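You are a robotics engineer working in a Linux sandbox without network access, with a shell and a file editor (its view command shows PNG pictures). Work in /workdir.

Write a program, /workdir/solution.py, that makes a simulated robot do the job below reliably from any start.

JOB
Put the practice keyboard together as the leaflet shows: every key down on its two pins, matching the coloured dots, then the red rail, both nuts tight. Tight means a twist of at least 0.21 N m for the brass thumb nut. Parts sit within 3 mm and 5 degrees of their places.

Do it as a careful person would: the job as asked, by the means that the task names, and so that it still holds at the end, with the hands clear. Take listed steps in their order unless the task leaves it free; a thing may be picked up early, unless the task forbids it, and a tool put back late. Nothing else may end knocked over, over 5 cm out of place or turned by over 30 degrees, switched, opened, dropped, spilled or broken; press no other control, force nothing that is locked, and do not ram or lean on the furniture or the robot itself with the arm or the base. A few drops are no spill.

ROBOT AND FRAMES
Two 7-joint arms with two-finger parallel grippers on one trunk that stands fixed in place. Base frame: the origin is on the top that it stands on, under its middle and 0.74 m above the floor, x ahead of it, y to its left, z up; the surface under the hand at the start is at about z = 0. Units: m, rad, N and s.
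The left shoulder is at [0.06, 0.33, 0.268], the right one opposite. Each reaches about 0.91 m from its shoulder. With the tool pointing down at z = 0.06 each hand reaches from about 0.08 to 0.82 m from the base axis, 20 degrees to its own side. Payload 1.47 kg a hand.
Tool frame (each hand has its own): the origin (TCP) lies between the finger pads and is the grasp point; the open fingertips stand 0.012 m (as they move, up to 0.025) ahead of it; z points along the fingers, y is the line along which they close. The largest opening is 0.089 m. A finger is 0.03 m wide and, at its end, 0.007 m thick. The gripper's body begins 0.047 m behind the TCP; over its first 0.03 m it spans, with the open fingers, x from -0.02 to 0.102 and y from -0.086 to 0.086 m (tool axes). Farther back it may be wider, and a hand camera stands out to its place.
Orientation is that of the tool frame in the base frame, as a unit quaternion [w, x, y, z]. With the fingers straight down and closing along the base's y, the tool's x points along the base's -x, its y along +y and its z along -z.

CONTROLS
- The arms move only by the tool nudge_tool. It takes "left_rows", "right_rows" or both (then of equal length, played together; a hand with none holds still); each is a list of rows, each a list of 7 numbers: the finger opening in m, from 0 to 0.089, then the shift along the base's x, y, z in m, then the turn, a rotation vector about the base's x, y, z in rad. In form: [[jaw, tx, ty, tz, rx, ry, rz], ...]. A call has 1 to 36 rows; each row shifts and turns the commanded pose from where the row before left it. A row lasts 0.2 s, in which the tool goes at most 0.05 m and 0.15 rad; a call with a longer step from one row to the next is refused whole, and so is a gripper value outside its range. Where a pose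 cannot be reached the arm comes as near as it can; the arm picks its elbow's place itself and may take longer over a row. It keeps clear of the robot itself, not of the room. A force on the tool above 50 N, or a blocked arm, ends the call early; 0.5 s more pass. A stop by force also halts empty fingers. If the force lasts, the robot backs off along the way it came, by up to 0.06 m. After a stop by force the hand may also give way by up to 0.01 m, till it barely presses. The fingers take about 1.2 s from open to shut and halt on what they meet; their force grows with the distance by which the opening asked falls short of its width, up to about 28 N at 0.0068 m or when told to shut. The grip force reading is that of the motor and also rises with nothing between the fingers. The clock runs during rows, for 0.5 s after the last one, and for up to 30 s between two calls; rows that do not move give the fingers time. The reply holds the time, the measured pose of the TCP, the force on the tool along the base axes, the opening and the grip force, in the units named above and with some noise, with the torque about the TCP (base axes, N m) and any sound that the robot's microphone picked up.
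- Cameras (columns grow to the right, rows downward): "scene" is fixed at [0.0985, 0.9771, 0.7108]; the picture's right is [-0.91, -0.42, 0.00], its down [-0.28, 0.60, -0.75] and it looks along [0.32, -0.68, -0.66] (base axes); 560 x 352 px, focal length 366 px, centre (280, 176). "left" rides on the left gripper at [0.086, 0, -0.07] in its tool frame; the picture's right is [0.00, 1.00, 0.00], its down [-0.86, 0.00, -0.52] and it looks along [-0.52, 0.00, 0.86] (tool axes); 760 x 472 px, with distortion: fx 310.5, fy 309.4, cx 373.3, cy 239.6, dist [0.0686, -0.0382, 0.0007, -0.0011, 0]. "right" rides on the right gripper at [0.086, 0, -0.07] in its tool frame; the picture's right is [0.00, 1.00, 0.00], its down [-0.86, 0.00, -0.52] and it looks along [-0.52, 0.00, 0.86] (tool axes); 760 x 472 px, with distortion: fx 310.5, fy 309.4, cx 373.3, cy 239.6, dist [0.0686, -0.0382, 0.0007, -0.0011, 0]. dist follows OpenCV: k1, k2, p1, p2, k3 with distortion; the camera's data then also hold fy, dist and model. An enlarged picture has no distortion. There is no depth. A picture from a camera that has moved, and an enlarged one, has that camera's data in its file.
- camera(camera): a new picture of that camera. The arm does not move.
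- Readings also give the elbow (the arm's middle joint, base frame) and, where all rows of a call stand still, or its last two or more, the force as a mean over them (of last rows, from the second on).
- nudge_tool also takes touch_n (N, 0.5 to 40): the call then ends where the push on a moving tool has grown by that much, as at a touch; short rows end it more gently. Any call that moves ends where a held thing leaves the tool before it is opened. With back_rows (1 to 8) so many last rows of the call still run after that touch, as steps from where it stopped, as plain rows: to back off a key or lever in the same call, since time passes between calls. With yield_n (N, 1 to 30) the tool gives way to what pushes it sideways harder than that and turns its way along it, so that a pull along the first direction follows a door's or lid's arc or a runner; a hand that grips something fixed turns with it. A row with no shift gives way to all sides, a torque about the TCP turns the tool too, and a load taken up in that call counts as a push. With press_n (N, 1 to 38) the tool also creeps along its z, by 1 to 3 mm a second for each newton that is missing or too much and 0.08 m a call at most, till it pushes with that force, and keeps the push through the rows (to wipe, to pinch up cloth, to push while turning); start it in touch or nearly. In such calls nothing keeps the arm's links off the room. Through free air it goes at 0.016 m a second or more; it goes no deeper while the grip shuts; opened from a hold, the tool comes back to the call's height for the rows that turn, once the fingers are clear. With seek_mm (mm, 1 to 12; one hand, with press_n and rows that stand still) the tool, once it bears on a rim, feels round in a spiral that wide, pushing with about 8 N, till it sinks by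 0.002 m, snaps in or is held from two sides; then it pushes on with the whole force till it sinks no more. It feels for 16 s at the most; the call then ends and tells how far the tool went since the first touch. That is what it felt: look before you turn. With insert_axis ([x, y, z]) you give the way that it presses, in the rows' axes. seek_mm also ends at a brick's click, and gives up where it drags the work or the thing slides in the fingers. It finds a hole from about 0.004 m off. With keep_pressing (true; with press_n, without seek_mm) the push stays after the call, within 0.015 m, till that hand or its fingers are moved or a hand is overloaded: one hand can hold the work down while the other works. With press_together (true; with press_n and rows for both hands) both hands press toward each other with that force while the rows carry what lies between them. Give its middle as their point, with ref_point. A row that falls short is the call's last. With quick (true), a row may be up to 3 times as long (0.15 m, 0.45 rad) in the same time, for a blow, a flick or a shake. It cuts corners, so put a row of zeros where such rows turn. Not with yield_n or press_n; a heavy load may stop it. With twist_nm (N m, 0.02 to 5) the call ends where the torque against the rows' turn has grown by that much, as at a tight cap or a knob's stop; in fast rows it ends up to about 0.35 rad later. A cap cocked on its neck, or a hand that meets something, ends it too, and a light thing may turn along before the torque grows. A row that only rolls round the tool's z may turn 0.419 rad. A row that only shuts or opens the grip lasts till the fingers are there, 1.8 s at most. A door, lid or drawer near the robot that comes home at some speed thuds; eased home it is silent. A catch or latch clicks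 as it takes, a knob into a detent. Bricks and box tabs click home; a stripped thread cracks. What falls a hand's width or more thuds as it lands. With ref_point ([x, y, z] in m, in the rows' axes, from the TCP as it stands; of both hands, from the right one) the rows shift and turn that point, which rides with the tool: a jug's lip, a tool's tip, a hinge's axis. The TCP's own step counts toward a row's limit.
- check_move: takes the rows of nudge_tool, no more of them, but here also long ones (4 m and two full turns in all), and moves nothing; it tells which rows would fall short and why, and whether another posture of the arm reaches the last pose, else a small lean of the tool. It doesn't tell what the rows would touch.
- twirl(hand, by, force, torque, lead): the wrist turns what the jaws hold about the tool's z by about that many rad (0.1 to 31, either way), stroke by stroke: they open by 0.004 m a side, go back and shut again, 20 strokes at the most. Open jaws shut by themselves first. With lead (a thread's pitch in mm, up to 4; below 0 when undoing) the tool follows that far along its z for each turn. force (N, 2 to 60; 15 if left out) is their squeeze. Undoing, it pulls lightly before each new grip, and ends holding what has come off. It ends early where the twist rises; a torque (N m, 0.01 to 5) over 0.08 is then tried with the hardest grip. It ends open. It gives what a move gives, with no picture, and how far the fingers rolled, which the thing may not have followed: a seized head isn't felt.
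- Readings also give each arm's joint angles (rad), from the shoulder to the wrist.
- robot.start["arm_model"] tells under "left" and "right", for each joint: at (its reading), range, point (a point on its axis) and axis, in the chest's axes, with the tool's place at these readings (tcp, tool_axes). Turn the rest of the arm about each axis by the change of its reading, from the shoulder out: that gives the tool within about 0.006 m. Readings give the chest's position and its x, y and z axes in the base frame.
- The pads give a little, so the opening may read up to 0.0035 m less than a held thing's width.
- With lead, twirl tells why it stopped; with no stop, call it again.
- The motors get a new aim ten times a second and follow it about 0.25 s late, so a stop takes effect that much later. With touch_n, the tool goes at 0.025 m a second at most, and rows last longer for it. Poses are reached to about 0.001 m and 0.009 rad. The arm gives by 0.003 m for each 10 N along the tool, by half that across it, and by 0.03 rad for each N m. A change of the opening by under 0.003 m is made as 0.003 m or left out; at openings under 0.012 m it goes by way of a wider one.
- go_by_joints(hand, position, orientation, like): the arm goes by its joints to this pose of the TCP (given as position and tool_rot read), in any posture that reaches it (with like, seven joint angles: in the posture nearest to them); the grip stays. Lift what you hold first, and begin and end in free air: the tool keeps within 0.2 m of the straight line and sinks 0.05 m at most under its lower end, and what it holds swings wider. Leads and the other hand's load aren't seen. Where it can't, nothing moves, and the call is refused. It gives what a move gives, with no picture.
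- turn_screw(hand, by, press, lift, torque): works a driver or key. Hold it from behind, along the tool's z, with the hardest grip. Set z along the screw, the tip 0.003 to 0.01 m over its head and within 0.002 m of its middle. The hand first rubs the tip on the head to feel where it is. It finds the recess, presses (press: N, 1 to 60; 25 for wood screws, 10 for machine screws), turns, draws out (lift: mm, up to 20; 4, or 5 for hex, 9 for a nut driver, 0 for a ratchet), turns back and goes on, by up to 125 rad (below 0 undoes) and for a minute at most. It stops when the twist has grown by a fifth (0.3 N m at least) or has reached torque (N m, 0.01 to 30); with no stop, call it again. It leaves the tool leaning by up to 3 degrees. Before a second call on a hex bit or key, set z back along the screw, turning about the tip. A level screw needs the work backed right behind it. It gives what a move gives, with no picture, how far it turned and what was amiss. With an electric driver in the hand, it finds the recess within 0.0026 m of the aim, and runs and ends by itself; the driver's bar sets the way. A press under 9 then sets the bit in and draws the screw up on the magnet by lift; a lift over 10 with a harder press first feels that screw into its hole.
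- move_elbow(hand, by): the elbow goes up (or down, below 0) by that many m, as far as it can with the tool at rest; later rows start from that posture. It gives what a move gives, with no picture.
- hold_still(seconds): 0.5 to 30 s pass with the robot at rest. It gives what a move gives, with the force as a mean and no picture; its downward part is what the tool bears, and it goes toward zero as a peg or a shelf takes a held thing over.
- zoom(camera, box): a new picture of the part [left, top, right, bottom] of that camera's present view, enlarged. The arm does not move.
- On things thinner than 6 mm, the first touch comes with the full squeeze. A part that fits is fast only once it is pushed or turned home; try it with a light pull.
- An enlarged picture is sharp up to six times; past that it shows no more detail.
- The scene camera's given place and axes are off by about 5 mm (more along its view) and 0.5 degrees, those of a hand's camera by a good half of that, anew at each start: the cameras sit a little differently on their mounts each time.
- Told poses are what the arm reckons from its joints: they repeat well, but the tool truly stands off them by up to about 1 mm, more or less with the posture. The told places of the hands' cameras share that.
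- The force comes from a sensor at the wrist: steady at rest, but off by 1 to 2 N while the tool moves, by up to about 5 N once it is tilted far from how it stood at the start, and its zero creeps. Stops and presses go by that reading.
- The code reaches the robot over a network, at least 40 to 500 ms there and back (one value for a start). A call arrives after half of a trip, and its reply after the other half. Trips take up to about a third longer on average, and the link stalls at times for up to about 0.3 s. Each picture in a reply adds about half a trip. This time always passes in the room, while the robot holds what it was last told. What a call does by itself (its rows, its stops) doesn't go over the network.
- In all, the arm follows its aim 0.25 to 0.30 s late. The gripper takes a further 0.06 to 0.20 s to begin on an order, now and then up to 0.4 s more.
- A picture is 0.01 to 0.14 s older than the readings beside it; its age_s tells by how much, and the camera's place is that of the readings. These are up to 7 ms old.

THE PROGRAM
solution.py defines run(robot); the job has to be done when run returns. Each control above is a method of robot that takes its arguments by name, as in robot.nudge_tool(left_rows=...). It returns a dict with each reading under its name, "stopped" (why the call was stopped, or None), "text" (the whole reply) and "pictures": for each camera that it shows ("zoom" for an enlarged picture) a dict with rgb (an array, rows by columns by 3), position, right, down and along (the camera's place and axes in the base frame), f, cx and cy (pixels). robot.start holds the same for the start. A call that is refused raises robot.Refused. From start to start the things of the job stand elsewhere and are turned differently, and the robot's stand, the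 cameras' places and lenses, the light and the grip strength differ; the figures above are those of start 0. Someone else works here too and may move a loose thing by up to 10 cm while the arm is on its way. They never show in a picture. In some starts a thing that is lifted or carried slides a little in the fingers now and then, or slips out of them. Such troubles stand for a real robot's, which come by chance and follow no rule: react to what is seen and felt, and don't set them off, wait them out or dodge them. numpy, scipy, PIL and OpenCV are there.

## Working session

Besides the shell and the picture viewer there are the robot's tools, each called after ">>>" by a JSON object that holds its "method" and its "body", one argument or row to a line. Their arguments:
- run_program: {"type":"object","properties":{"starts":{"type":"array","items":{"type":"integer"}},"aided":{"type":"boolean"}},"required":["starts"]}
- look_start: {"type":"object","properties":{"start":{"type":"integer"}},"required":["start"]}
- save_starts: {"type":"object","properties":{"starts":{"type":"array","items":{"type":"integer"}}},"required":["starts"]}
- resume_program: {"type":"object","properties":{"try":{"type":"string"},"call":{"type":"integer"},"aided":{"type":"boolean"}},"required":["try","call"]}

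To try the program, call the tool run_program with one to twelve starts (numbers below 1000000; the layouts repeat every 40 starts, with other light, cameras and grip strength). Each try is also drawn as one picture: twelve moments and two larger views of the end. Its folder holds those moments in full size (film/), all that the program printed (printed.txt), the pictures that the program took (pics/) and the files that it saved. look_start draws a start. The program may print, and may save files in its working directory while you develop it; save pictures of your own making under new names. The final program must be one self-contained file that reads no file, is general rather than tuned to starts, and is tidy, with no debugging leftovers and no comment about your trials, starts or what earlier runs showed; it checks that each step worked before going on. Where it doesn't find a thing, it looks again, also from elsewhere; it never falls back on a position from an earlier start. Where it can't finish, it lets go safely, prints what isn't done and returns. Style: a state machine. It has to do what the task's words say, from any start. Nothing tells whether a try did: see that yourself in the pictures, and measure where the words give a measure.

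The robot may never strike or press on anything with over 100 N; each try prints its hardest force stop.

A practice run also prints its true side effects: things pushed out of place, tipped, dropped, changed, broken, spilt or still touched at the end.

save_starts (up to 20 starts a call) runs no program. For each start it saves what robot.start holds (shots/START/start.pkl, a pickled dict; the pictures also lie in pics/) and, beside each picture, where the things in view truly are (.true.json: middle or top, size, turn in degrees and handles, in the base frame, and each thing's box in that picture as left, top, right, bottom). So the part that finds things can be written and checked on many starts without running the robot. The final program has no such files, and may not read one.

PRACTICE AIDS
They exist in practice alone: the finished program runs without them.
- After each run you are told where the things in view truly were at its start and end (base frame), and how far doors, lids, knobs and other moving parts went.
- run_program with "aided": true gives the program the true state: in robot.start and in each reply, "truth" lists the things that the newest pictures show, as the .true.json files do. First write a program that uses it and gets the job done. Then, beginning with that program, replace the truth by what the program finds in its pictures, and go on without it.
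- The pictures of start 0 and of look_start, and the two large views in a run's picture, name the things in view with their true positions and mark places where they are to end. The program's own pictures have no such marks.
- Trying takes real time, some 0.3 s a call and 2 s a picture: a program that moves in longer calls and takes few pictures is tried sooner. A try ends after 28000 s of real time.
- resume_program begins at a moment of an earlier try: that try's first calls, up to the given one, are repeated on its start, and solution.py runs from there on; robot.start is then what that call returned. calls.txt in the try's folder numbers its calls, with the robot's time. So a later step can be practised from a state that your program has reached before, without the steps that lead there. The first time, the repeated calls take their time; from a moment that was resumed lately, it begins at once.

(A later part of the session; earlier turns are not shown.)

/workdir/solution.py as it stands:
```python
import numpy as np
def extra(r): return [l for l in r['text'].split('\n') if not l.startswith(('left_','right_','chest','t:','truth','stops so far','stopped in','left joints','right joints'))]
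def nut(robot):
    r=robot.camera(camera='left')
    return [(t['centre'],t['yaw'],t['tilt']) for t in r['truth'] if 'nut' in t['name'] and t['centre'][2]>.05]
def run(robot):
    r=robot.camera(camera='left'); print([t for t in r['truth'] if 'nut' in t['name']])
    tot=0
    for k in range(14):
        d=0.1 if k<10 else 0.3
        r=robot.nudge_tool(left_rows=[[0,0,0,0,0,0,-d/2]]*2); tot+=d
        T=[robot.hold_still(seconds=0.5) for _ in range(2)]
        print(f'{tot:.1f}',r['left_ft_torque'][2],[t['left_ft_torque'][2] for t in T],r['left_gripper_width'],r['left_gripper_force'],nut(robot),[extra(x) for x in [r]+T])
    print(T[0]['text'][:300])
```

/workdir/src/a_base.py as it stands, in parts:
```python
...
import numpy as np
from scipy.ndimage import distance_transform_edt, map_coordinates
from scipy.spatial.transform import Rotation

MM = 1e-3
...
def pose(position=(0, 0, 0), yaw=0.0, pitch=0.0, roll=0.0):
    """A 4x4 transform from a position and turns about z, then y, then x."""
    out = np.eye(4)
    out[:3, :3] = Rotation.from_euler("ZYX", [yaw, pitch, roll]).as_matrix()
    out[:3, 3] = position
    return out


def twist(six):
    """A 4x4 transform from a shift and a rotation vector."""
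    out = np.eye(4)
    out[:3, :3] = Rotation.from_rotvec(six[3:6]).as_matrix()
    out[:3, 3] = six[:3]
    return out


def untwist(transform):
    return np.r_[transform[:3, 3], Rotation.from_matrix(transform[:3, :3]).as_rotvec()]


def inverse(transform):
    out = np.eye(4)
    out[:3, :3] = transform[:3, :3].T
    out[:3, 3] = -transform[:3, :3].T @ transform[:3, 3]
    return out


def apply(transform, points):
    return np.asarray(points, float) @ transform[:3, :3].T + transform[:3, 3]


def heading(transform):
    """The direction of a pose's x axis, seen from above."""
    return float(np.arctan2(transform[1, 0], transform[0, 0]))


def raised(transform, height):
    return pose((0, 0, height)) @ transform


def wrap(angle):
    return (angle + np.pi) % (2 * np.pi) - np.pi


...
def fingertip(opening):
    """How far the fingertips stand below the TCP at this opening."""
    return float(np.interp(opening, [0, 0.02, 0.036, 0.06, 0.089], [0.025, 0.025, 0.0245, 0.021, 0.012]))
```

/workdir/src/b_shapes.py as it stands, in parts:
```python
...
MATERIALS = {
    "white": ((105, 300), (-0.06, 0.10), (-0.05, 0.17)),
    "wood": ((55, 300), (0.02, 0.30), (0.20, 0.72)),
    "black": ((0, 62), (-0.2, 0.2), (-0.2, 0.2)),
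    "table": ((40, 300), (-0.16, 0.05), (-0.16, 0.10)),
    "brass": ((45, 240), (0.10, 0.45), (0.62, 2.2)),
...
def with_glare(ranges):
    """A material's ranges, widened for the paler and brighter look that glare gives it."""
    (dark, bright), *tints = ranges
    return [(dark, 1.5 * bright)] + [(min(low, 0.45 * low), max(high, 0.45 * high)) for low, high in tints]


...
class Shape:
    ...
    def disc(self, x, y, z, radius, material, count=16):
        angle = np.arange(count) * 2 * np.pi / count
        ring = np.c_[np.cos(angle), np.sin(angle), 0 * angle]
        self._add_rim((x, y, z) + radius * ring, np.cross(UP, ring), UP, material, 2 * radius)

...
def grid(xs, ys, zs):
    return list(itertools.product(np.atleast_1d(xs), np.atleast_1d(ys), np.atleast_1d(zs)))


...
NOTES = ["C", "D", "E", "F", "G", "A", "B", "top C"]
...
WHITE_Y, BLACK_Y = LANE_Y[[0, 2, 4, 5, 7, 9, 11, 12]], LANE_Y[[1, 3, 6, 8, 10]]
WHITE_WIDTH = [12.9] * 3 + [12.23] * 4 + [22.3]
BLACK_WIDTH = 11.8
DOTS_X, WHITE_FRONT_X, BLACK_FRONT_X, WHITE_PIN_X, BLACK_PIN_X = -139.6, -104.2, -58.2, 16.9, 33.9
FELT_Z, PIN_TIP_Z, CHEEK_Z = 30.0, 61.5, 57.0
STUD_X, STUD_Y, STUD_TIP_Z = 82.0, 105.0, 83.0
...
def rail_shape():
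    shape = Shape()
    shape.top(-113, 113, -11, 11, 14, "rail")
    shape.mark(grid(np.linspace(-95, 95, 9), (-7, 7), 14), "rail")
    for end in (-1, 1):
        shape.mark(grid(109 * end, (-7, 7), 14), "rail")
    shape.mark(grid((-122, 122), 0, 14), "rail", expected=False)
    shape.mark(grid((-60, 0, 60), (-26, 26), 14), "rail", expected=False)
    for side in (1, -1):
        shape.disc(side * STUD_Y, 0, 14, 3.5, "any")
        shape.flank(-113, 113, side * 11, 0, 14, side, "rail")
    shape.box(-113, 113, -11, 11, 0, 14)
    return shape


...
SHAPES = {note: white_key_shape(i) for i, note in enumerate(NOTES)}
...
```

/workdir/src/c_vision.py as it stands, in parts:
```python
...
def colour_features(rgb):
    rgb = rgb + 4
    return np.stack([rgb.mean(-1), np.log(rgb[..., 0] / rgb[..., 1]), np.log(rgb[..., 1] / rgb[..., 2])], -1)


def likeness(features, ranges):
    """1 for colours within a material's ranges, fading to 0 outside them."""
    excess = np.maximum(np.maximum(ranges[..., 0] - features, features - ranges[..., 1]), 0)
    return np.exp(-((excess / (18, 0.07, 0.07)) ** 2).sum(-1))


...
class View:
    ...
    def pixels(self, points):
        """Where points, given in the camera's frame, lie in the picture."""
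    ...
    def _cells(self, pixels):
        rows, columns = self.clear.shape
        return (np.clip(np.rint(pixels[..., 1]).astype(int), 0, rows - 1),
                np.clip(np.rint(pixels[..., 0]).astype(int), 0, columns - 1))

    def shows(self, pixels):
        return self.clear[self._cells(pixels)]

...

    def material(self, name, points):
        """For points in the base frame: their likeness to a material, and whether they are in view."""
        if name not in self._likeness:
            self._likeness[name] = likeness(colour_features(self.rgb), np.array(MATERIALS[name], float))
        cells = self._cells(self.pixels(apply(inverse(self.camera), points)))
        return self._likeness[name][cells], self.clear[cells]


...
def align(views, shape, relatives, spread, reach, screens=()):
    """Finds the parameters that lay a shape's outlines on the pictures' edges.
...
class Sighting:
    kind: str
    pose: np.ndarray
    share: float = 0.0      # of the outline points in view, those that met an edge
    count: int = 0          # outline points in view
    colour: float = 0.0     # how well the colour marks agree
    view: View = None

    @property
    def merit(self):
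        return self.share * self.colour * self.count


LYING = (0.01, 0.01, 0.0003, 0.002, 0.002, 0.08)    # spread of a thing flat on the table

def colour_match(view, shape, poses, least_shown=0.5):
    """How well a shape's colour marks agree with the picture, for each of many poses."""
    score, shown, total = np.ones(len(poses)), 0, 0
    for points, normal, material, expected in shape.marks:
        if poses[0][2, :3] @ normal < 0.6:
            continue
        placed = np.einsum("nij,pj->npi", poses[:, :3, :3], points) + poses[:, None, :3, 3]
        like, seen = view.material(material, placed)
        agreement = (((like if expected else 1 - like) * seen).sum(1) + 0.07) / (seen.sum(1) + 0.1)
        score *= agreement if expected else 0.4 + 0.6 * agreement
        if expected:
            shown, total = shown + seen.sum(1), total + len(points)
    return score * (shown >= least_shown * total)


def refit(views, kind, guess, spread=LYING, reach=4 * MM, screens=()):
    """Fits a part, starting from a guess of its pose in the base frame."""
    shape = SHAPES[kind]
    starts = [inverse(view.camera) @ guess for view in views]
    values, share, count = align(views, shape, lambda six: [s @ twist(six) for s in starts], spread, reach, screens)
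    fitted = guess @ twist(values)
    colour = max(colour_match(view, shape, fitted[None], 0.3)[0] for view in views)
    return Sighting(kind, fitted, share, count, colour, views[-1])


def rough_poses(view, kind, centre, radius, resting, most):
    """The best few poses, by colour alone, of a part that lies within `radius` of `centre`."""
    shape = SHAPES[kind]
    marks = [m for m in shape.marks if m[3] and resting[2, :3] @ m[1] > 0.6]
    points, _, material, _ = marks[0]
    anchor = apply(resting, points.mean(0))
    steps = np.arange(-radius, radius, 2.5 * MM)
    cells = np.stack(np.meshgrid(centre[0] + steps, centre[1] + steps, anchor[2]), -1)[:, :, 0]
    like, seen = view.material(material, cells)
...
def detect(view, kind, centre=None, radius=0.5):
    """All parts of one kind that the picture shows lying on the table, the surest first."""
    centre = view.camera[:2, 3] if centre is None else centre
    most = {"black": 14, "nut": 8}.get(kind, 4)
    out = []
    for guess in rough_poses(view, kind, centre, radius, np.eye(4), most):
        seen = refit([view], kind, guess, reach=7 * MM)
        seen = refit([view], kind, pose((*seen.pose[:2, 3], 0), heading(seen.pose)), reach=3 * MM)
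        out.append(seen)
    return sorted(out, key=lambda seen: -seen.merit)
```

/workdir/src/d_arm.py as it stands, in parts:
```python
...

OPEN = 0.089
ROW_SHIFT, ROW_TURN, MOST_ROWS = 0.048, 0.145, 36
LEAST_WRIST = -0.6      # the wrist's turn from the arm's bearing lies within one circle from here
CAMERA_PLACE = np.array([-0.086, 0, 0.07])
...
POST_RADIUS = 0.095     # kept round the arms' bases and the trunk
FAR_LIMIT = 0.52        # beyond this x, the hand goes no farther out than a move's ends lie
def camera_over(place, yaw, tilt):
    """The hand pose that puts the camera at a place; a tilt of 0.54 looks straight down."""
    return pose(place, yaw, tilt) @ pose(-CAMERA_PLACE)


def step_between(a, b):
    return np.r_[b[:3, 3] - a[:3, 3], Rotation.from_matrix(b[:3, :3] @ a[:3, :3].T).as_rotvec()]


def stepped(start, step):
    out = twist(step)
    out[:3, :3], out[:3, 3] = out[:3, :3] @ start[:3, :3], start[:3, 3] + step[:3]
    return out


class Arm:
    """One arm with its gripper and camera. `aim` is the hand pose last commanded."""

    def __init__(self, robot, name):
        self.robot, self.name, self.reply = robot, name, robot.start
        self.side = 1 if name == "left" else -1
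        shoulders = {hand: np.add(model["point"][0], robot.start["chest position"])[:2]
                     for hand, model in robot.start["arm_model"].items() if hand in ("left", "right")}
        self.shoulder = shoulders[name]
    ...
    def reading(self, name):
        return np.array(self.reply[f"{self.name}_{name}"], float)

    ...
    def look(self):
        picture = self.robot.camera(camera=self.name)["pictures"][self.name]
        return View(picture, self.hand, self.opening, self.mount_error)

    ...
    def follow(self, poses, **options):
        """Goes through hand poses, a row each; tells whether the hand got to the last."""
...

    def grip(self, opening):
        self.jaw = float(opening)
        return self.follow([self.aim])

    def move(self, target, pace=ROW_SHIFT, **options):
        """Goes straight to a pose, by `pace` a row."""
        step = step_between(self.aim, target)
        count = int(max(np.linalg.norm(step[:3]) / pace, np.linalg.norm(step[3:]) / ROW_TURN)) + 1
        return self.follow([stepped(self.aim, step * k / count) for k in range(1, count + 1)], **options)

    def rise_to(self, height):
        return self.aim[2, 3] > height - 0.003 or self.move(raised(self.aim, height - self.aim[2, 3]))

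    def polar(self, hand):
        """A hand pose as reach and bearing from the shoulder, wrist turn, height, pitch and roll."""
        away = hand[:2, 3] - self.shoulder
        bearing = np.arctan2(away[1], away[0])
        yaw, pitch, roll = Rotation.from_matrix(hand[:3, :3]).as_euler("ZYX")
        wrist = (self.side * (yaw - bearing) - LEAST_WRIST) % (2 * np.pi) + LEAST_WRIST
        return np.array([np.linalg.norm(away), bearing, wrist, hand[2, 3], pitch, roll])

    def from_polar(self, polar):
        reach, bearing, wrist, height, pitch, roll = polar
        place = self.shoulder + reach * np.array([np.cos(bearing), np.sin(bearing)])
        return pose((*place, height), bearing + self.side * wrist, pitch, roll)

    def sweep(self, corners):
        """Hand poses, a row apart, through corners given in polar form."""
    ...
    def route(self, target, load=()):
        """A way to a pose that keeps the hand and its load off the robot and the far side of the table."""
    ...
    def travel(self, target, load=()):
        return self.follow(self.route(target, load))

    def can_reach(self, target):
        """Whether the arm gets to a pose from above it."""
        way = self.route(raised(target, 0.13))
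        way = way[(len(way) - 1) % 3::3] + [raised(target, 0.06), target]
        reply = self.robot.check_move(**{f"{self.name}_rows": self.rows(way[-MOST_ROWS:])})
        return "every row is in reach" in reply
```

```bash
cd /workdir
python3 - <<'E'
p='src/a_base.py'; s=open(p).read()
s=s.replace('''from scipy.ndimage import distance_transform_edt, map_coordinates
''','''from scipy.ndimage import binary_opening, distance_transform_edt, map_coordinates
from scipy.optimize import least_squares
''')
open(p,'w').write(s)

p='src/b_shapes.py'; s=open(p).read()
s=s.replace('''        shape.disc(side * STUD_Y, 0, 14, 3.5, "any")''','''        shape.disc(side * STUD_Y, 0, 14, 3.7, "any")''')
open(p,'w').write(s)

p='src/c_vision.py'; s=open(p).read()
s=s.replace('''    def material(self, name, points):
        """For points in the base frame: their likeness to a material, and whether they are in view."""
        if name not in self._likeness:
            self._likeness[name] = likeness(colour_features(self.rgb), np.array(MATERIALS[name], float))
        cells = self._cells(self.pixels(apply(inverse(self.camera), points)))
        return self._likeness[name][cells], self.clear[cells]
''','''    def material(self, name, points, glare=False):
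        """For points in the base frame: their likeness to a material, and whether they are in view."""
        if (name, glare) not in self._likeness:
            ranges = np.array(with_glare(MATERIALS[name]) if glare else MATERIALS[name], np.float32)
            self._likeness[name, glare] = likeness(colour_features(self.rgb), ranges)
        cells = self._cells(self.pixels(apply(inverse(self.camera), points)))
        return self._likeness[name, glare][cells], self.clear[cells]
''')
s=s.replace('''    colour: float = 0.0     # how well the colour marks agree
    view: View = None
''','''    colour: float = 0.0     # how well the colour marks agree
''')
s=s.replace("def colour_match(view, shape, poses, least_shown=0.5):","def colour_match(view, shape, poses, least_shown, glare=False):")
s=s.replace("like, seen = view.material(material, placed)","like, seen = view.material(material, placed, glare and expected)")
a=s.index('def refit('); b=s.index('def rough_poses')
s=s[:a]+'''def refit(view, kind, guess, spread=LYING, reach=4 * MM, screens=(), glare=True):
    """Fits a part, starting from a guess of its pose in the base frame."""
    shape, start = SHAPES[kind], inverse(view.camera) @ guess
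    values, share, count = align([view], shape, lambda six: [start @ twist(six)], spread, reach, screens)
    fitted = guess @ twist(values)
    return Sighting(kind, fitted, share, count, colour_match(view, shape, fitted[None], 0.3, glare)[0])


def search(view, kind, guess, offsets, spread, screens=(), enough=0.8):
    """Fits a part from a guess, and from guesses beside it if that does not fit well."""
    best = refit(view, kind, guess, spread, screens=screens)
    if best.share < enough:
        tries = [refit(view, kind, guess @ offset, spread, screens=screens) for offset in offsets]
        other = max(tries, key=lambda seen: seen.share * (seen.count > 0.6 * best.count))
        other = refit(view, kind, other.pose, spread, screens=screens)
        best = other if other.share > best.share + 0.1 else best
    return best


'''+s[b:]
s=s.replace('''        seen = refit([view], kind, guess, reach=7 * MM)
        seen = refit([view], kind, pose((*seen.pose[:2, 3], 0), heading(seen.pose)), reach=3 * MM)
        out.append(seen)
    return sorted(out, key=lambda seen: -seen.merit)
''','''        seen = refit(view, kind, guess, reach=7 * MM, glare=False)
        out.append(refit(view, kind, flat(seen.pose), reach=3 * MM, glare=False))
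    return sorted(out, key=lambda seen: -seen.merit)


def find_mount_error(views, frames, screens):
    """How a camera truly sits on its hand, from the frame's pose as each of its views showed it.

    Returns that error, the frame's pose, and the share of its outlines that then fit.
    """
    shape = SHAPES["frame"]
    spread = np.array([0.003] * 3 + [0.006] * 3 + [0.01, 0.01, 0.0005, 0.001, 0.001, 0.03])
    points = shape.rim[::20, :3]
    shown = [view.pixels(apply(inverse(view.camera) @ frame, points)) for view, frame in zip(views, frames)]

    def relatives(values):
        return [inverse(view.told @ twist(values[:6])) @ flat(frames[0]) @ twist(values[6:]) for view in views]

    def misses(values):
        off = [(view.pixels(apply(relative, points)) - at)[view.shows(at)].ravel()
               for view, relative, at in zip(views, relatives(values), shown)]
        return np.concatenate([*off, values / spread])

    rough = least_squares(misses, np.zeros(12), x_scale=spread, loss="soft_l1").x
    change, share, _ = align(views, shape, lambda values: relatives(rough + values), spread, 3 * MM, screens)
    values = rough + change
    return values[:6], flat(frames[0]) @ twist(values[6:]), share
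''')
open(p,'w').write(s)

p='src/a_base.py'; s=open(p).read()
s=s.replace('''def wrap(angle):''','''def flat(transform):
    return pose((*transform[:2, 3], 0), heading(transform))


def apart(a, b):
    """The distance of two poses, seen from above."""
    return np.linalg.norm(a[:2, 3] - b[:2, 3])


def wrap(angle):''')
open(p,'w').write(s)

p='src/d_arm.py'; s=open(p).read()
s=s.replace('''class Arm:''','''class Halted(Exception):
    """A move through free air did not get to its end."""


class Arm:''')
s=s.replace('''    def grip(self, opening):
        self.jaw = float(opening)
        return self.follow([self.aim])

    def move(self, target, pace=ROW_SHIFT, **options):
        """Goes straight to a pose, by `pace` a row."""
        step = step_between(self.aim, target)
        count = int(max(np.linalg.norm(step[:3]) / pace, np.linalg.norm(step[3:]) / ROW_TURN)) + 1
        return self.follow([stepped(self.aim, step * k / count) for k in range(1, count + 1)], **options)

    def rise_to(self, height):
        return self.aim[2, 3] > height - 0.003 or self.move(raised(self.aim, height - self.aim[2, 3]))
''','''    def grip(self, opening):
        self.jaw = float(opening)
        self.follow([self.aim])

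    def line(self, target, pace=ROW_SHIFT):
        """Hand poses straight to a target, `pace` apart at most."""
        step = step_between(self.aim, target)
        count = int(max(np.linalg.norm(step[:3]) / pace, np.linalg.norm(step[3:]) / ROW_TURN)) + 1
        return [stepped(self.aim, step * k / count) for k in range(1, count + 1)]

    def move(self, target, pace=ROW_SHIFT):
        if not self.follow(self.line(target, pace)):
            raise Halted

    def feel(self, target):
        """Goes slowly toward a pose till something is touched; tells whether it got there."""
        self.follow(self.line(target, 0.005), touch_n=TOUCH)
        return np.linalg.norm(self.hand[:3, 3] - target[:3, 3]) < 0.002

    def rise_to(self, height, pace=ROW_SHIFT):
        if self.aim[2, 3] < height - 0.003:
            self.move(raised(self.aim, height - self.aim[2, 3]), pace)

    def lift_elbow(self):
        self.reply = self.robot.move_elbow(hand=self.name, by=0.3)
        self.aim = self.hand
''')
s=s.replace('''        return self.follow(self.route(target, load))
''','''        if not self.follow(self.route(target, load)):
            raise Halted
''')
s=s.replace('''OPEN = 0.089
''','''OPEN = 0.089
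TOUCH = 4.0             # N
''')
open(p,'w').write(s)
E
cat > src/e_job.py <<'E'


# ---------------------------------------------------------------- the job

@dataclass
class Step:
    """One line of the leaflet: a kind of part and its pose in the frame when it is in place."""
    name: str
    kind: str
    seat: np.ndarray
    fitted: bool = False


def leaflet():
    def at(x, y, z, yaw=0.0):
        return pose(np.array([x, y, z]) * MM, yaw)

    steps = [Step(f"white key {note}", note, at(WHITE_PIN_X, y, FELT_Z)) for note, y in zip(NOTES, WHITE_Y)]
    steps += [Step(f"black key {k + 1}", "black", at(BLACK_PIN_X, y, FELT_Z)) for k, y in enumerate(BLACK_Y)]
    steps.append(Step("red rail", "rail", at(STUD_X, 0, CHEEK_Z, np.pi / 2)))
    steps += [Step(f"thumb nut {k + 1}", "nut", at(STUD_X, y, CHEEK_Z + 14)) for k, y in enumerate((STUD_Y, -STUD_Y))]
    return steps


@dataclass
class Hold:
    """How a kind of part is gripped, in m."""
    height: float
    width: float
    depth: float            # how far the fingertips reach down its sides
    fitting: np.ndarray     # places along it from which it can be put in its seat
    shifting: np.ndarray    # places along it from which it can be moved about

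    def grasp(self, along, yaw=0.0, pitch=0.0):
        """The hand's pose in the part's own frame."""
        tips = pose((along, 0, max(self.height - self.depth, 0.003 + 0.015 * abs(np.sin(pitch)))), yaw, pitch)
        return tips @ pose((0, 0, fingertip(self.width)))


def key_hold(width, pin_x, by_stud=False):
    """Keys are fitted with the fingers behind the balance pins and clear of the studs."""
    fitting = np.array([55, 60] if by_stud else [55, 65, 75, 85]) - pin_x
    return Hold(0.020, width * MM, 0.008, fitting * MM, np.arange(-70, 100, 15) * MM)


HOLDS = {note: key_hold(width, WHITE_PIN_X, note in (NOTES[0], NOTES[-1])) for note, width in zip(NOTES, WHITE_WIDTH)}
HOLDS.update(black=key_hold(BLACK_WIDTH, BLACK_PIN_X),
             rail=Hold(0.014, 0.022, 0.009, np.arange(-15, -80, -15) * MM, np.arange(-100, 101, 20) * MM),
             nut=Hold(0.016, 0.0275, 0.012, np.zeros(1), np.zeros(1)))


def gripper_clearance(hand, opening, points):
    """How far the gripper stays from the nearest of some points on other things."""
    inner = opening / 2 / MM
    solids = np.array([     # x from, x to, |y| from, |y| to, lowest z: pads, their backs, links, body, camera
        (-15.5, 15.5, inner, inner + 7.3, -25), (-9, 9, inner, inner + 14, -16.5), (-14, 14, inner, inner + 18, 13),
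        (-9, 9, inner, inner + 26, 18), (-9, 9, inner, inner + 38, 26), (-9, 9, inner, inner + 60, 32),
        (-31, 26, 0, 52, 46), (-112, -70, 0, 25, 63)]) * MM
    x, y, z = apply(inverse(hand), points).T[:, :, None]
    outside = np.maximum.reduce([solids[:, 0] - x, x - solids[:, 1], solids[:, 2] - abs(y), abs(y) - solids[:, 3],
                                 solids[:, 4] - z])
    return float(outside.min(initial=0.05))


@dataclass
class Plan:
    """One way to take a part, to its seat or else to a free spot on the table."""
    cost: float
    part: Sighting
    arm: Arm
    grasp: np.ndarray       # the hand's pose in the part's frame
    opening: float
    seat: np.ndarray = None     # in the frame

    @property
    def hand(self):
        return self.part.pose @ self.grasp


# Camera places for the left arm, mirrored for the right: over the table (x, y, yaw),
# and about the frame's middle (x, y, z, yaw, tilt).
LOOKOUTS = [(0.17, 0.08, -0.3), (0.42, 0.13, 0.0), (0.40, 0.53, 0.3), (0.14, 0.66, 1.3)]
STUDY = [(-0.02, 0, 0.27, 0, 0.5), (-0.13, 0.09, 0.27, -0.5, 0.3), (-0.14, 0, 0.22, 0, 0.05),
         (-0.13, -0.09, 0.27, 0.6, 0.3), (0, -0.08, 0.25, 1.57, 0.4), (-0.02, -0.1, 0.2, 1.57, 0),
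         (0.04, -0.05, 0.29, 2.5, 0.4)]
HIGH, CARRY_HEIGHT, HOVER_HEIGHT = 0.37, 0.17, 0.085
NEAREST, FARTHEST = 0.19, 0.69      # the wrist's reach from the shoulder
WRIST = (0, 0, 0.15)

# Spreads for the fits. The pads keep a part parallel to themselves.
IN_HAND = (0.002, 0.001, 0.001, 0.004, 0.03, 0.008)
RAIL_IN_HAND = (0.002, 0.001, 0.0005, 1e-5, 0.03, 1e-5)
STANDING = (0.003, 0.003, 0.0005, 0.001, 0.001, 0.01)
SEATED = (0.001, 0.0003, 0.003, 0.003, 0.03, 0.003)
ROUND_ABOUT = [pose((x * MM, y * MM, 0)) for x, y, _ in grid((-9, 0, 9), (-9, 0, 9), 0)]

TIGHT = 0.27            # N m; the job asks for 0.21
PITCH = 0.001
MOST_STROKES, MOST_VISITS = 30, 10

CELL = 0.005
TABLE_CELLS = np.stack(np.meshgrid(np.arange(0, 0.6, CELL), np.arange(-0.8, 0.9, CELL), 0, indexing="ij"), -1)[:, :, 0]
CLUTTER_HEIGHT = 0.12   # assumed for whatever else stands on the table


def believable(seen):
    return seen.share > 0.7 and seen.colour > (0.45 if seen.kind == "nut" else 0.6) and seen.count >= 25


def on_cells(points):
    """The table's cells that lie under some points."""
    covered = np.zeros(TABLE_CELLS.shape[:2], bool)
    cells = np.rint((points - TABLE_CELLS[0, 0])[:, :2] / CELL).astype(int)
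    covered[tuple(cells[((cells >= 0) & (cells < covered.shape)).all(1)].T)] = True
    return covered


def key_release(step, held):
    """A key's pose in the frame as it is let go.

    The fingers have to stay above the neighbours, so the key is tilted nose down
    till its front pin has entered as well; it slides the rest down its pins.
    """
    black = step.kind == "black"
    beside = CHEEK_Z if step.kind in (NOTES[0], NOTES[-1]) else FELT_Z + 20
    front = ((BLACK_FRONT_X - BLACK_PIN_X) if black else (WHITE_FRONT_X - WHITE_PIN_X)) * MM
    tip = apply(inverse(held), [-0.015, 0, -fingertip(0)])
    nose = (FELT_Z + 3.5) * MM
    tilt = np.clip(((beside + 1) * MM - tip[2] - nose) / (tip[0] - front), 0, 0.1)
    return pose(step.seat[:3, 3] + (0.01 * tilt, 0, nose - FELT_Z * MM - front * tilt), 0, -tilt)


def descent(goal, height, snags, radius, lean=0.0):
    """A part's poses on its way down to a goal, from a height above it.

    Within the ranges of height where it may snag on a tip, it creeps and circles by `radius`.
    It leans lengthwise for most of the way, so that one end meets its tip before the other.
    """
    way = []
    while height > 0:
        circling = radius and any(low < height <= high for low, high in snags)
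        phase = len(way) * np.pi / 3
        circle = radius * circling * np.array([np.cos(phase), np.sin(phase), 0, 0, 0, 5.5 * np.sin(1.4 * phase)])
        way.append(raised(goal, height) @ twist(circle) @ pose(pitch=lean * min(height / 0.012, 1)))
        creep = 0.3 * MM if circling else 4 * MM
        height = max([height - creep] + [high for _, high in snags if high < height])
    return way + [goal]


class State(Enum):
    SURVEY = auto()
    CALIBRATE = auto()
    CHOOSE = auto()
    LOCATE = auto()
    GRASP = auto()
    SHIFT = auto()
    CARRY = auto()
    LOWER = auto()
    TIGHTEN = auto()
    RELEASE = auto()
    INSPECT = auto()
    RECOVER = auto()
    FINISH = auto()


class Assembly:
    """The state machine. Each state is the method of its name and returns the next state."""

    def __init__(self, robot):
        self.robot = robot
        self.arms = [Arm(robot, "left"), Arm(robot, "right")]
        self.steps = leaflet()
        self.frame = None       # the frame's pose
        self.loose = []         # sightings of the parts on the table
        self.viewed = np.zeros(TABLE_CELLS.shape[:2], bool)
        self.bare = np.zeros(TABLE_CELLS.shape[:2], bool)   # where the table's top has been seen
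        self.clutter = np.zeros((0, 3))     # points on top of things that are none of the parts
        self.arm, self.step, self.plan = self.arms[0], self.steps[0], None
        self.held = None        # the part's pose in the hand, while one is held
        self.failed = []        # hand poses at which a grasp came to nothing
        self.visits = Counter()

    def run(self):
        state = State.SURVEY
        while state is not State.FINISH and self.visits[state] < MOST_VISITS:
            self.visits[state] += 1
            try:
                state = getattr(self, state.name.lower())()
            except (Halted, self.robot.Refused):
                state = State.RECOVER
        self.finish()

    # ------------------------------------------------------------ what is where

    def screens(self):
        """What stands in the frame and may hide other things."""
        return [(SHAPES[step.kind], self.frame @ step.seat) for step in self.steps if step.fitted]

    def in_frame(self, points):
        return (np.abs(apply(inverse(self.frame), points)[..., :2]) < (0.15, 0.113)).all(-1)

    def take_stock(self, view, kinds, centre=None, radius=0.5):
        """Notes the parts of these kinds that a picture shows on the table, and returns them."""
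        like, shown = view.material("table", TABLE_CELLS)
        self.viewed |= shown
        self.bare |= shown & (like > 0.5)
        found = [seen for kind in kinds for seen in detect(view, kind, centre, radius) if believable(seen)]
        if any(step.fitted for step in self.steps):
            eye, nearer = view.camera[:3, 3], 1 - FELT_Z * MM / view.camera[2, 3]
            found = [seen for seen in found
                     if seen.kind == "dots" or not self.in_frame(eye + nearer * (seen.pose[:3, 3] - eye))]
        for seen in found:
            def same(other):
                near = apart(other.pose, seen.pose) < 0.018
                return other.kind == seen.kind and (near or seen.kind not in ("black", "nut"))
            if all(other.merit < seen.merit for other in self.loose if same(other)):
                self.loose = [other for other in self.loose if not same(other)] + [seen]
        return found

    def obstacles(self, part=None):
        """Points on top of the frame and of all parts but the given one."""
        things = [(SHAPES[seen.kind], seen.pose) for seen in self.loose if seen is not part]
        things += [(SHAPES["frame"], self.frame), *self.screens()]
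        return np.vstack([apply(where, shape.roof) for shape, where in things])

    def by_robot(self):
        """The table's cells round the arms' bases and the trunk."""
        return np.linalg.norm(TABLE_CELLS[..., None, :2] - self.arm.posts, axis=-1).min(-1) < POST_RADIUS

    def map_clutter(self):
        """Whatever hides a broad patch of the table in all views, and is no part, has to be kept clear of."""
        known = on_cells(self.obstacles()) | self.in_frame(TABLE_CELLS)
        hidden_cells = self.viewed & ~self.bare & ~self.by_robot() & (distance_transform_edt(~known) * CELL > 0.02)
        self.clutter = TABLE_CELLS[binary_opening(hidden_cells, np.ones((6, 6)))] + (0, 0, CLUTTER_HEIGHT)

    def holds_part(self):
        return self.arm.jaw == 0 and abs(self.arm.opening - HOLDS[self.step.kind].width) < 0.004

    def see_held(self, view):
        """Measures the part in the fingers; tells whether it was seen there."""
        kind = self.step.kind
        pads = self.plan.grasp @ pose((0, 0, -0.02))
        slides = [pads @ pose((x * MM, 0, z * MM), 0, pitch) @ inverse(pads)
                  for x, z, pitch in grid((-7, 0, 7), (-4, 0), (-0.15, 0, 0.15))]
        seen = search(view, kind, view.hand @ self.held, slides, RAIL_IN_HAND if kind == "rail" else IN_HAND)
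        if seen.share > 0.6:
            self.held = inverse(view.hand) @ seen.pose
        return seen.share > 0.6

    def see_frame(self, view, screens=()):
        """Measures the frame again; tells whether it was seen at or near its last place."""
        screens = [*self.screens(), *screens]
        seen = search(view, "dots", self.frame, ROUND_ABOUT, STANDING, screens, 0.7)
        found = seen.share > 0.6 and seen.count > 60
        if found:
            self.frame = refit(view, "frame", seen.pose, STANDING, 1.5 * MM, screens).pose
        return found

    def find_frame(self):
        """Looks for the frame from higher up, in case it has been moved."""
        side = 0.1 * np.cos(2.0 * sum(self.visits.values()))
        place = np.array([min(self.frame[0, 3], 0.42) - 0.08, self.frame[1, 3] + side, 0.45])
        self.arm.travel(camera_over(place, heading(self.arm.aim), 0.4), self.load())
        for seen in detect(self.arm.look(), "dots", self.frame[:2, 3], 0.3)[:1]:
            if believable(seen):
                self.frame = flat(seen.pose)

    def load(self):
        return () if self.held is None else apply(self.held, SHAPES[self.step.kind].corners)

    # ------------------------------------------------------------ planning

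    def ways(self, kind, arm):
        """Grasps of a part, each with the seat that it serves, if any, and what speaks against it."""
        hold, seat, half_turn = HOLDS[kind], self.step.seat, pose(yaw=np.pi)
        yaws = np.arange(16) * np.pi / 8 if kind == "nut" else (0, np.pi)
        for along, yaw in itertools.product(hold.fitting, yaws):
            grasp, against = hold.grasp(along), abs(along - hold.fitting[0])
            if kind == "nut":
                yield hold.grasp(0, yaw), seat @ pose(yaw=arm.side * np.pi / 2 - heading(self.frame) - yaw), 0
            elif kind == "rail":
                yield pose(yaw=yaw) @ grasp, seat, against
                yield pose(yaw=yaw) @ grasp, seat @ half_turn, against
            elif yaw == 0:
                yield grasp, seat, against
        for along, yaw, pitch in itertools.product(hold.shifting, yaws, (0, 0.25, -0.25, 0.5)):
            yield hold.grasp(along, yaw, pitch), None, 1 + 3 * abs(along) + abs(pitch)

    def plans(self, part, arm):
        """The ways to take a part that are in an arm's reach, with their costs."""
        points, clutter = (points[np.linalg.norm(points[:, :2] - part.pose[:2, 3], axis=1) < 0.22]
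                           for points in (self.obstacles(part), self.clutter))
        width = HOLDS[part.kind].width
        for grasp, seat, cost in self.ways(part.kind, arm):
            hand = part.pose @ grasp
            reach = onward = np.linalg.norm(apply(hand, WRIST)[:2] - arm.shoulder)
            if seat is not None:
                pick, place = arm.polar(hand), arm.polar(self.frame @ seat @ grasp)
                onward = place[0]
                cost += 0.02 * abs(pick[2] - place[2]) + 0.02 * abs(place[2] - np.pi)
            if not NEAREST < reach < FARTHEST or onward > FARTHEST:
                continue
            cost += max(reach, onward) + 2 * max(0.26 - reach, 0)
            cost += sum(2.0 for other in self.failed if np.linalg.norm(step_between(other, hand)) < 0.009)
            for margin in (0.006 if part.kind == "nut" else 0.0035, 0.002):
                room = gripper_clearance(hand, width + 2 * margin, points)
                if room > 0.002:
                    break
            cost += 20 * max(0.006 - room, 0) + 1500 * min(max(0.0005 - room, 0), 0.004)
            cost += 150 * min(max(-gripper_clearance(hand, width + 2 * margin, clutter), 0), 0.02)
            yield Plan(cost, part, arm, grasp, width + 2 * margin, seat)

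    def best_plan(self, parts, arms):
        plans = [plan for part in parts for arm in arms for plan in self.plans(part, arm)]
        for plan in sorted(plans, key=lambda plan: plan.cost)[:40]:
            reach = plan.arm.polar(plan.hand)[0]
            if 0.27 < reach < 0.6 or plan.arm.can_reach(plan.hand):
                return plan
        return None

    def free_spot(self):
        """A pose on the table for the held part, with room round it and in easy reach."""
        arm, kind = self.arm, self.step.kind
        free = self.bare & ~on_cells(self.obstacles()) & ~self.in_frame(TABLE_CELLS) & ~self.by_robot()
        free &= TABLE_CELLS[..., 0] < FAR_LIMIT
        room = distance_transform_edt(np.pad(free, 1))[1:-1, 1:-1] * CELL
        room = np.minimum(room, distance_transform_edt(~on_cells(self.clutter)) * CELL / 3)
        fitter = min(self.arms, key=lambda other: other.polar(self.frame @ self.step.seat)[0])
        places, spots = TABLE_CELLS[::2, ::2].reshape(-1, 3), []
        for yaw in heading(self.frame) + np.arange(12) * np.pi / 6:
            turned = pose(yaw=yaw)
            under = (places[:, None] + apply(turned, SHAPES[kind].corners) - TABLE_CELLS[0, 0]) / CELL
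            least = map_coordinates(room, [under[..., 0], under[..., 1]], order=0).min(1)
            cost = 30 * np.maximum(0.03 - least, 0) + 0.03 * abs(wrap(yaw - heading(self.frame)))
            cost += 0.3 * np.linalg.norm(places[:, :2] - self.frame[:2, 3], axis=1)
            for user, wrist in ((arm, apply(turned @ self.plan.grasp, WRIST)), (fitter, np.zeros(3))):
                reach = np.linalg.norm((places + wrist)[:, :2] - user.shoulder, axis=1)
                cost += 20 * np.maximum(np.abs(reach - 0.455) - 0.2, 0)
            spots.append((cost.min(), pose(places[cost.argmin()], yaw)))
        return min(spots, key=lambda spot: spot[0])[1]

    def release_pose(self):
        """The held part's pose in the frame as it is let go."""
        if self.step.kind == "nut":
            return raised(self.plan.seat, 0.004)
        return self.plan.seat if self.step.kind == "rail" else key_release(self.step, self.held)

    # ------------------------------------------------------------ small actions

    def park(self, arm):
        parked = pose((0.25, 0.62 * arm.side, HIGH), arm.side)
        if np.linalg.norm(arm.aim[:3, 3] - parked[:3, 3]) > 0.02:
            arm.rise_to(HIGH)
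            arm.travel(parked)

    def use(self, arm):
        """Makes room for one arm by parking the other at its own side."""
        for self.arm in self.arms:
            if self.arm is not arm:
                self.park(self.arm)
        self.arm = arm

    def let_go(self):
        self.held = None
        self.arm.grip(self.arm.opening + 0.006)

    # ------------------------------------------------------------ states

    def survey(self):
        """Looks over the whole table for the frame and the loose parts."""
        kinds = {"dots"} | {step.kind for step in self.steps if not step.fitted}
        aside = 0.03 * np.sin(2.0 * (self.visits[State.SURVEY] - 1))
        self.loose = []
        for arm in self.arms:
            arm.jaw = OPEN
            arm.rise_to(HIGH)
        for arm in self.arms:
            self.use(arm)
            for x, y, yaw in LOOKOUTS:
                arm.follow(arm.route(camera_over((x + abs(aside), (y + aside) * arm.side, 0.46), yaw * arm.side, 0.3)))
                self.take_stock(arm.look(), kinds)
        for seen in self.loose:
            if seen.kind == "dots":
                self.frame = flat(seen.pose)
        self.loose = [seen for seen in self.loose if seen.kind != "dots"]
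        if self.frame is None:
            return State.SURVEY
        if not self.plan:
            self.map_clutter()
        return State.CALIBRATE

    def calibrate(self):
        """Finds how each camera sits on its hand, from the frame seen under several turns."""
        for arm in self.arms[::-1]:
            if arm.calibrated:
                continue
            self.use(arm)
            views, frames = [], []
            for x, y, z, yaw, tilt in STUDY:
                arm.follow(arm.route(pose(self.frame[:3, 3]) @ camera_over((x, y * arm.side, z), yaw * arm.side, tilt)))
                view = arm.look()
                seen = search(view, "frame", flat(self.frame), ROUND_ABOUT, LYING, self.screens(), 0.72)
                if seen.share > 0.6:
                    self.frame = refit(view, "frame", seen.pose, screens=self.screens()).pose
                    views.append(view)
                    frames.append(self.frame)
            if len(views) < 4:
                return State.SURVEY
            mount_error, frame, share = find_mount_error(views, frames, self.screens())
            if share < 0.6:
                return State.SURVEY
            arm.mount_error, arm.calibrated, self.frame = mount_error, True, frame
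        return State.CHOOSE

    def choose(self):
        """Takes the leaflet's next step, and settles the part and the arm for it."""
        step = next((step for step in self.steps if not step.fitted), None)
        if step is None:
            return State.FINISH
        if step is not self.step:
            self.step, self.visits = step, Counter()
        self.arm.rise_to(CARRY_HEIGHT)
        plan = self.best_plan([seen for seen in self.loose if seen.kind == step.kind], self.arms)
        if plan is None:
            return State.SURVEY
        self.plan = plan
        self.use(plan.arm)
        return State.LOCATE

    def locate(self):
        """Looks at the chosen part and its neighbours from close by, and from higher up if it is not there."""
        arm, expected = self.arm, self.plan.part
        arm.jaw = OPEN
        self.loose.remove(expected)
        for back, height in ((0.06, 0.26), (0.1, 0.45)):
            middle = pose(expected.pose[:3, 3], heading(self.plan.hand))
            lookout = arm.polar(middle @ camera_over((-back, 0, height), 0, 0.3))
            lookout[0] = np.clip(lookout[0], 0.25, 0.62)
            arm.follow(arm.route(arm.from_polar(lookout)))
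            view = arm.look()
            found = self.take_stock(view, [expected.kind], expected.pose[:2, 3], 0.28)
            if found:
                break
        near = [seen for seen in found if apart(seen.pose, expected.pose) < 0.02]
        if not near:
            return State.CHOOSE
        part = near[0]
        self.loose = [seen for seen in self.loose if seen.kind != part.kind or apart(seen.pose, part.pose) > 0.018]
        for other in self.loose:
            if apart(other.pose, part.pose) < 0.25:
                seen = refit(view, other.kind, flat(other.pose), reach=7 * MM)
                if seen.share > 0.6 and seen.count > 40:
                    other.pose = seen.pose
        self.loose.append(part)
        plan = self.best_plan([part], [arm])
        if plan is None:
            return State.CHOOSE
        self.plan = plan
        return State.GRASP

    def grasp(self):
        """Checks the part's place once more from just above it, and grips it."""
        arm, plan = self.arm, self.plan
        self.failed.append(plan.hand)
        arm.jaw = plan.opening
        arm.travel(raised(plan.hand, CARRY_HEIGHT - plan.hand[2, 3]))
        if not arm.feel(raised(plan.hand, HOVER_HEIGHT - plan.hand[2, 3])):
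            return State.CHOOSE
        seen = refit(arm.look(), plan.part.kind, flat(plan.part.pose), reach=3 * MM)
        if seen.share < 0.6 or seen.colour < 0.3 or apart(seen.pose, plan.part.pose) > 0.004:
            return State.CHOOSE
        plan.part.pose = flat(seen.pose)
        if not arm.feel(plan.hand):
            return State.CHOOSE
        arm.grip(0)
        if not self.holds_part():
            arm.grip(max(arm.opening + 0.004, plan.opening))
            return State.CHOOSE
        self.failed.pop()
        self.loose.remove(plan.part)
        self.held = inverse(plan.grasp)
        return State.SHIFT if plan.seat is None else State.CARRY

    def shift(self):
        """Sets the part down at a free spot, where it can be gripped for fitting."""
        arm, spot = self.arm, self.free_spot()
        target = spot @ self.plan.grasp
        arm.rise_to(CARRY_HEIGHT)
        arm.travel(raised(target, CARRY_HEIGHT - target[2, 3]), self.load())
        self.see_held(arm.look())
        arm.feel(spot @ inverse(self.held))
        self.let_go()
        self.loose.append(Sighting(self.step.kind, spot))
        return State.CHOOSE

    def carry(self):
        """Brings the part over the frame and measures both in one picture."""
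        arm, kind, again = self.arm, self.step.kind, self.visits[State.CARRY] - 1
        hand = self.plan.seat @ self.plan.grasp
        place = (-0.04, 0.6 * hand[1, 3] + 0.03 * np.sin(2.0 * again), 0.27)
        arm.rise_to(CARRY_HEIGHT)
        arm.travel(self.frame @ camera_over(place, heading(hand), 0.4), self.load())
        view = arm.look()
        if not self.holds_part() or not self.see_held(view):
            return State.RECOVER
        if not self.see_frame(view, [(SHAPES[kind], view.hand @ self.held)]):
            self.find_frame()
            return State.CARRY
        return State.LOWER

    def lower(self):
        """Lowers the part on its pins or studs, circling over their tips where the fit is close."""
        arm, kind, again = self.arm, self.step.kind, self.visits[State.LOWER] - 1
        goal = self.release_pose()
        tips = (STUD_TIP_Z if kind in ("rail", "nut") else PIN_TIP_Z) * MM - goal[2, 3]
        snags, radius, lean, ends = [(tips - 0.004, tips + 0.002)], min(again, 4) * 0.45 * MM, 0, [(0, 0, 0)]
        if kind == "rail":
            snags, radius = [(tips - 0.007, tips + 0.005)], 0.7 * MM + radius / 2
            lean, ends = -0.03 * np.sign(self.plan.grasp[0, 0]), grid((-0.105, 0.105), 0, 0)
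        elif kind != "nut":
            snags, ends = snags + [(0, 0.007)], grid((-0.105, 0), 0, 0)
        top = snags[0][1]
        arm.move(self.frame @ raised(goal, top + 0.004) @ pose(pitch=lean) @ inverse(self.held))
        if not self.see_held(arm.look()):
            return State.RECOVER
        goal = self.release_pose()
        way = [self.frame @ part @ inverse(self.held) for part in descent(goal, top, snags, radius, lean)]
        arm.follow(way, touch_n=TOUCH + 2 * (radius > 0))
        view = arm.look()
        seen = self.holds_part() and self.see_held(view)
        self.short = short = (apply(inverse(self.frame) @ view.hand @ self.held, ends) - apply(goal, ends))[:, 2].max()
        if not seen or short > (0.005 if kind == "rail" else 0.003 if kind != "nut" else 0.004):
            arm.move(raised(arm.aim, top + 0.01), 0.01)
            return State.CARRY
        return State.TIGHTEN if kind == "nut" else State.RELEASE

    def tighten(self):
        """Screws the nut down stroke by stroke, till two strokes in a row end at the twist asked for."""
        arm, nut = self.arm, self.arm.aim @ self.held
        axis = pose(nut[:3, 3] + (0, 0, self.plan.grasp[2, 3]))
        lowest = self.step.seat[2, 3] + self.plan.grasp[2, 3]
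        bearing = arm.polar(axis)[1] + 0.15 * arm.side
        yaws = np.linspace(*sorted((bearing, 1.75 * arm.side), reverse=True), 20)
        stops = 0
        for _ in range(MOST_STROKES):
            self.let_go()
            arm.move(axis @ pose(yaw=yaws[0]))
            arm.grip(0)
            if not self.holds_part():
                return State.RECOVER
            sunk = np.minimum(PITCH * (yaws[0] - yaws) / (2 * np.pi), max(axis[2, 3] - lowest, 0))
            arm.follow([axis @ pose((0, 0, -z), yaw) for yaw, z in zip(yaws[1:], sunk[1:])], twist_nm=TIGHT)
            axis = raised(axis, -np.interp(-heading(arm.hand), -yaws, sunk))
            stops = stops + 1 if arm.reply["stopped"] else 0
            if stops == 2:
                return State.RELEASE
        self.let_go()
        return State.FINISH

    def release(self):
        self.let_go()
        self.arm.move(raised(self.arm.aim, 0.04), 0.015)
        return State.INSPECT

    def inspect(self):
        """Looks whether the part lies in its seat."""
        arm, step, again = self.arm, self.step, self.visits[State.INSPECT] - 1
        aside = step.seat[1, 3] - np.copysign(0.11 + 0.02 * np.sin(2.0 * again), step.seat[1, 3])
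        arm.rise_to(0.14)
        arm.travel(self.frame @ camera_over((-0.05, aside, 0.26), 0, 0.35))
        view = arm.look()
        if not self.see_frame(view, [(SHAPES[step.kind], self.frame @ step.seat)]):
            self.find_frame()
            return State.INSPECT
        seat = self.frame @ step.seat
        seen = refit(view, step.kind, seat, SEATED, screens=self.screens())
        points = SHAPES[step.kind].corners
        self.off = off = np.abs(apply(inverse(seat) @ seen.pose, points) - points).max(0)
        step.fitted = seen.share > 0.6 and seen.colour > 0.2 and off.max() < 0.004
        return State.CHOOSE if step.fitted else State.INSPECT

    def recover(self):
        """After a move that was stopped or a part that is not where it was: backs off and takes stock."""
        arm = self.arm
        if not self.holds_part():
            self.held = None
            arm.grip(max(arm.opening, 0.015))
        arm.follow(arm.line(raised(arm.aim, max(CARRY_HEIGHT - arm.aim[2, 3], 0.02)), 0.02))
        arm.lift_elbow()
        if self.held is not None:
            return State.SHIFT if self.plan.seat is None or self.visits[State.RECOVER] % 2 == 0 else State.CARRY
        return State.CHOOSE if all(arm.calibrated for arm in self.arms) else State.SURVEY

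    def finish(self):
        """Puts down what is still held, takes the hands away and tells what is not done."""
        try:
            if self.held is not None and self.holds_part():
                self.shift()
            for arm in self.arms:
                self.park(arm)
        except (Halted, self.robot.Refused):
            print("A hand could not be moved clear.")
        for step in self.steps:
            if not step.fitted:
                print(f"Not done: {step.name}")


def run(robot):
    Assembly(robot).run()
E
cat > x_log.py <<'E'

import time
np.set_printoptions(suppress=True,linewidth=200,precision=2)
def f6(T): v=untwist(T); return "["+" ".join(f"{x*1e3:.1f}" for x in v[:3])+" | "+" ".join(f"{x*1e3:.0f}" for x in v[3:])+"]"
def extra(r): return [l for l in r['text'].split('\n') if not l.startswith(('left_','right_','chest','t:','truth','stops so far','stopped in','left joints','right joints'))]
LOG=open('log.txt','w')
def log(*a): print(*a,file=LOG,flush=True)
class Counting:
    def __init__(s,r): s.r=r; s.n=0; s.p=0; s.start=r.start; s.Refused=r.Refused; s.t=0; s.truth=None; s.grip=0
    def __getattr__(s,name):
        f=getattr(s.r,name)
        def g(**k):
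            s.n+=1
            try: out=f(**k)
            except s.Refused as e: log('      ! REFUSED',name,e); raise
            s.t=out.get('t',s.t); s.grip=max(s.grip,out.get('left_gripper_force',0),out.get('right_gripper_force',0))
            if name=='camera': s.p+=1; s.truth=out.get('truth')
            if name not in('camera','zoom','check_move') and (extra(out) or out['stopped']): log('      !',s.n,name,(out['stopped'] or '')[:110],[e[:200] for e in extra(out)])
            return out
        return g
def _wrap():
    global refit,detect,search,find_mount_error
    r0,d0,s0,m0=refit,detect,search,find_mount_error; quiet=[0]
    def say(w,kind,guess,s): log(f'    p{CUR[0].p+2} {w} {kind} {f6(inverse(guess)@s.pose)} sh {s.share:.2f} n {s.count} col {s.colour:.2f}')
    def refit(view,kind,guess,*a,**k):
        s=r0(view,kind,guess,*a,**k)
        if not quiet[0] and not (SEQ and SEQ[-1]=='locate'): say('fit',kind,guess,s)
        return s
    def search(view,kind,guess,*a,**k):
        quiet[0]+=1; s=s0(view,kind,guess,*a,**k); quiet[0]-=1; say('search',kind,guess,s); return s
    def find_mount_error(*a):
        out=m0(*a); log('    mount',out[0]*1e3,f6(out[1]),out[2],len(a[0])); return out
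    def detect(view,kind,centre=None,radius=.5,*a,**k):
        quiet[0]+=1; out=d0(view,kind,centre,radius,*a,**k); quiet[0]-=1
        if centre is not None: log(f'    p{CUR[0].p+2} detect {kind}',' ; '.join(f'{f6(s.pose)} {s.share:.2f} {s.count} {s.colour:.2f}' for s in out[:6] if s.share>.4))
        return out
    for st in State:
        def mk(f,name):
            def g(self):
                a=self.arm; SEQ.append(name)
                log(f'{name} call {self.robot.n} t {self.robot.t}',self.step.name,a.name,'elbow z',a.reading('elbow')[2])
                out=f(self); a=self.arm
                if name=='survey': log('    '+' ; '.join(f'{s.kind} {s.pose[0,3]:.3f} {s.pose[1,3]:.3f} {np.degrees(heading(s.pose)):.0f} {s.share:.2f} {s.colour:.2f}' for s in self.loose),'clutter',len(self.clutter))
                if name in('choose','locate') and self.plan: log(f'    plan {self.plan.arm.name} cost {self.plan.cost:.2f} open {self.plan.opening:.4f} grasp',f6(self.plan.grasp),'SHIFT' if self.plan.seat is None else '')
                if name in('lower','grasp','carry','tighten'): log('    F',a.reading('force'),a.reading('ft_torque'),'w',a.opening,'held',f6(self.plan.grasp@self.held) if self.held is not None else '',f'short {getattr(self,"short",0)*1e3:.1f}' if name=='lower' else '',out.name)
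                if name=='inspect': log('    off',getattr(self,'off',0)*1e3,out.name)
                if name=='survey' and self.robot.truth and self.plan: log('    truth',[(t['name'],t['centre'],t['yaw'],t['tilt']) for t in self.robot.truth if t['tilt']])
                return out
            return g
        setattr(Assembly,st.name.lower(),mk(getattr(Assembly,st.name.lower()),st.name.lower()))
CUR=[];SEQ=[]
_wrap()
def run(robot):
    r=Counting(robot); CUR.append(r); A=Assembly(r); t=time.time(); A.run()
    print('fitted',sum(s.fitted for s in A.steps),dict(Counter(SEQ)),'grip',r.grip,f'real {time.time()-t:.0f} cpu {time.process_time():.0f}')
E
python3 dev.py x_log.py
```

```text
(no output)
```

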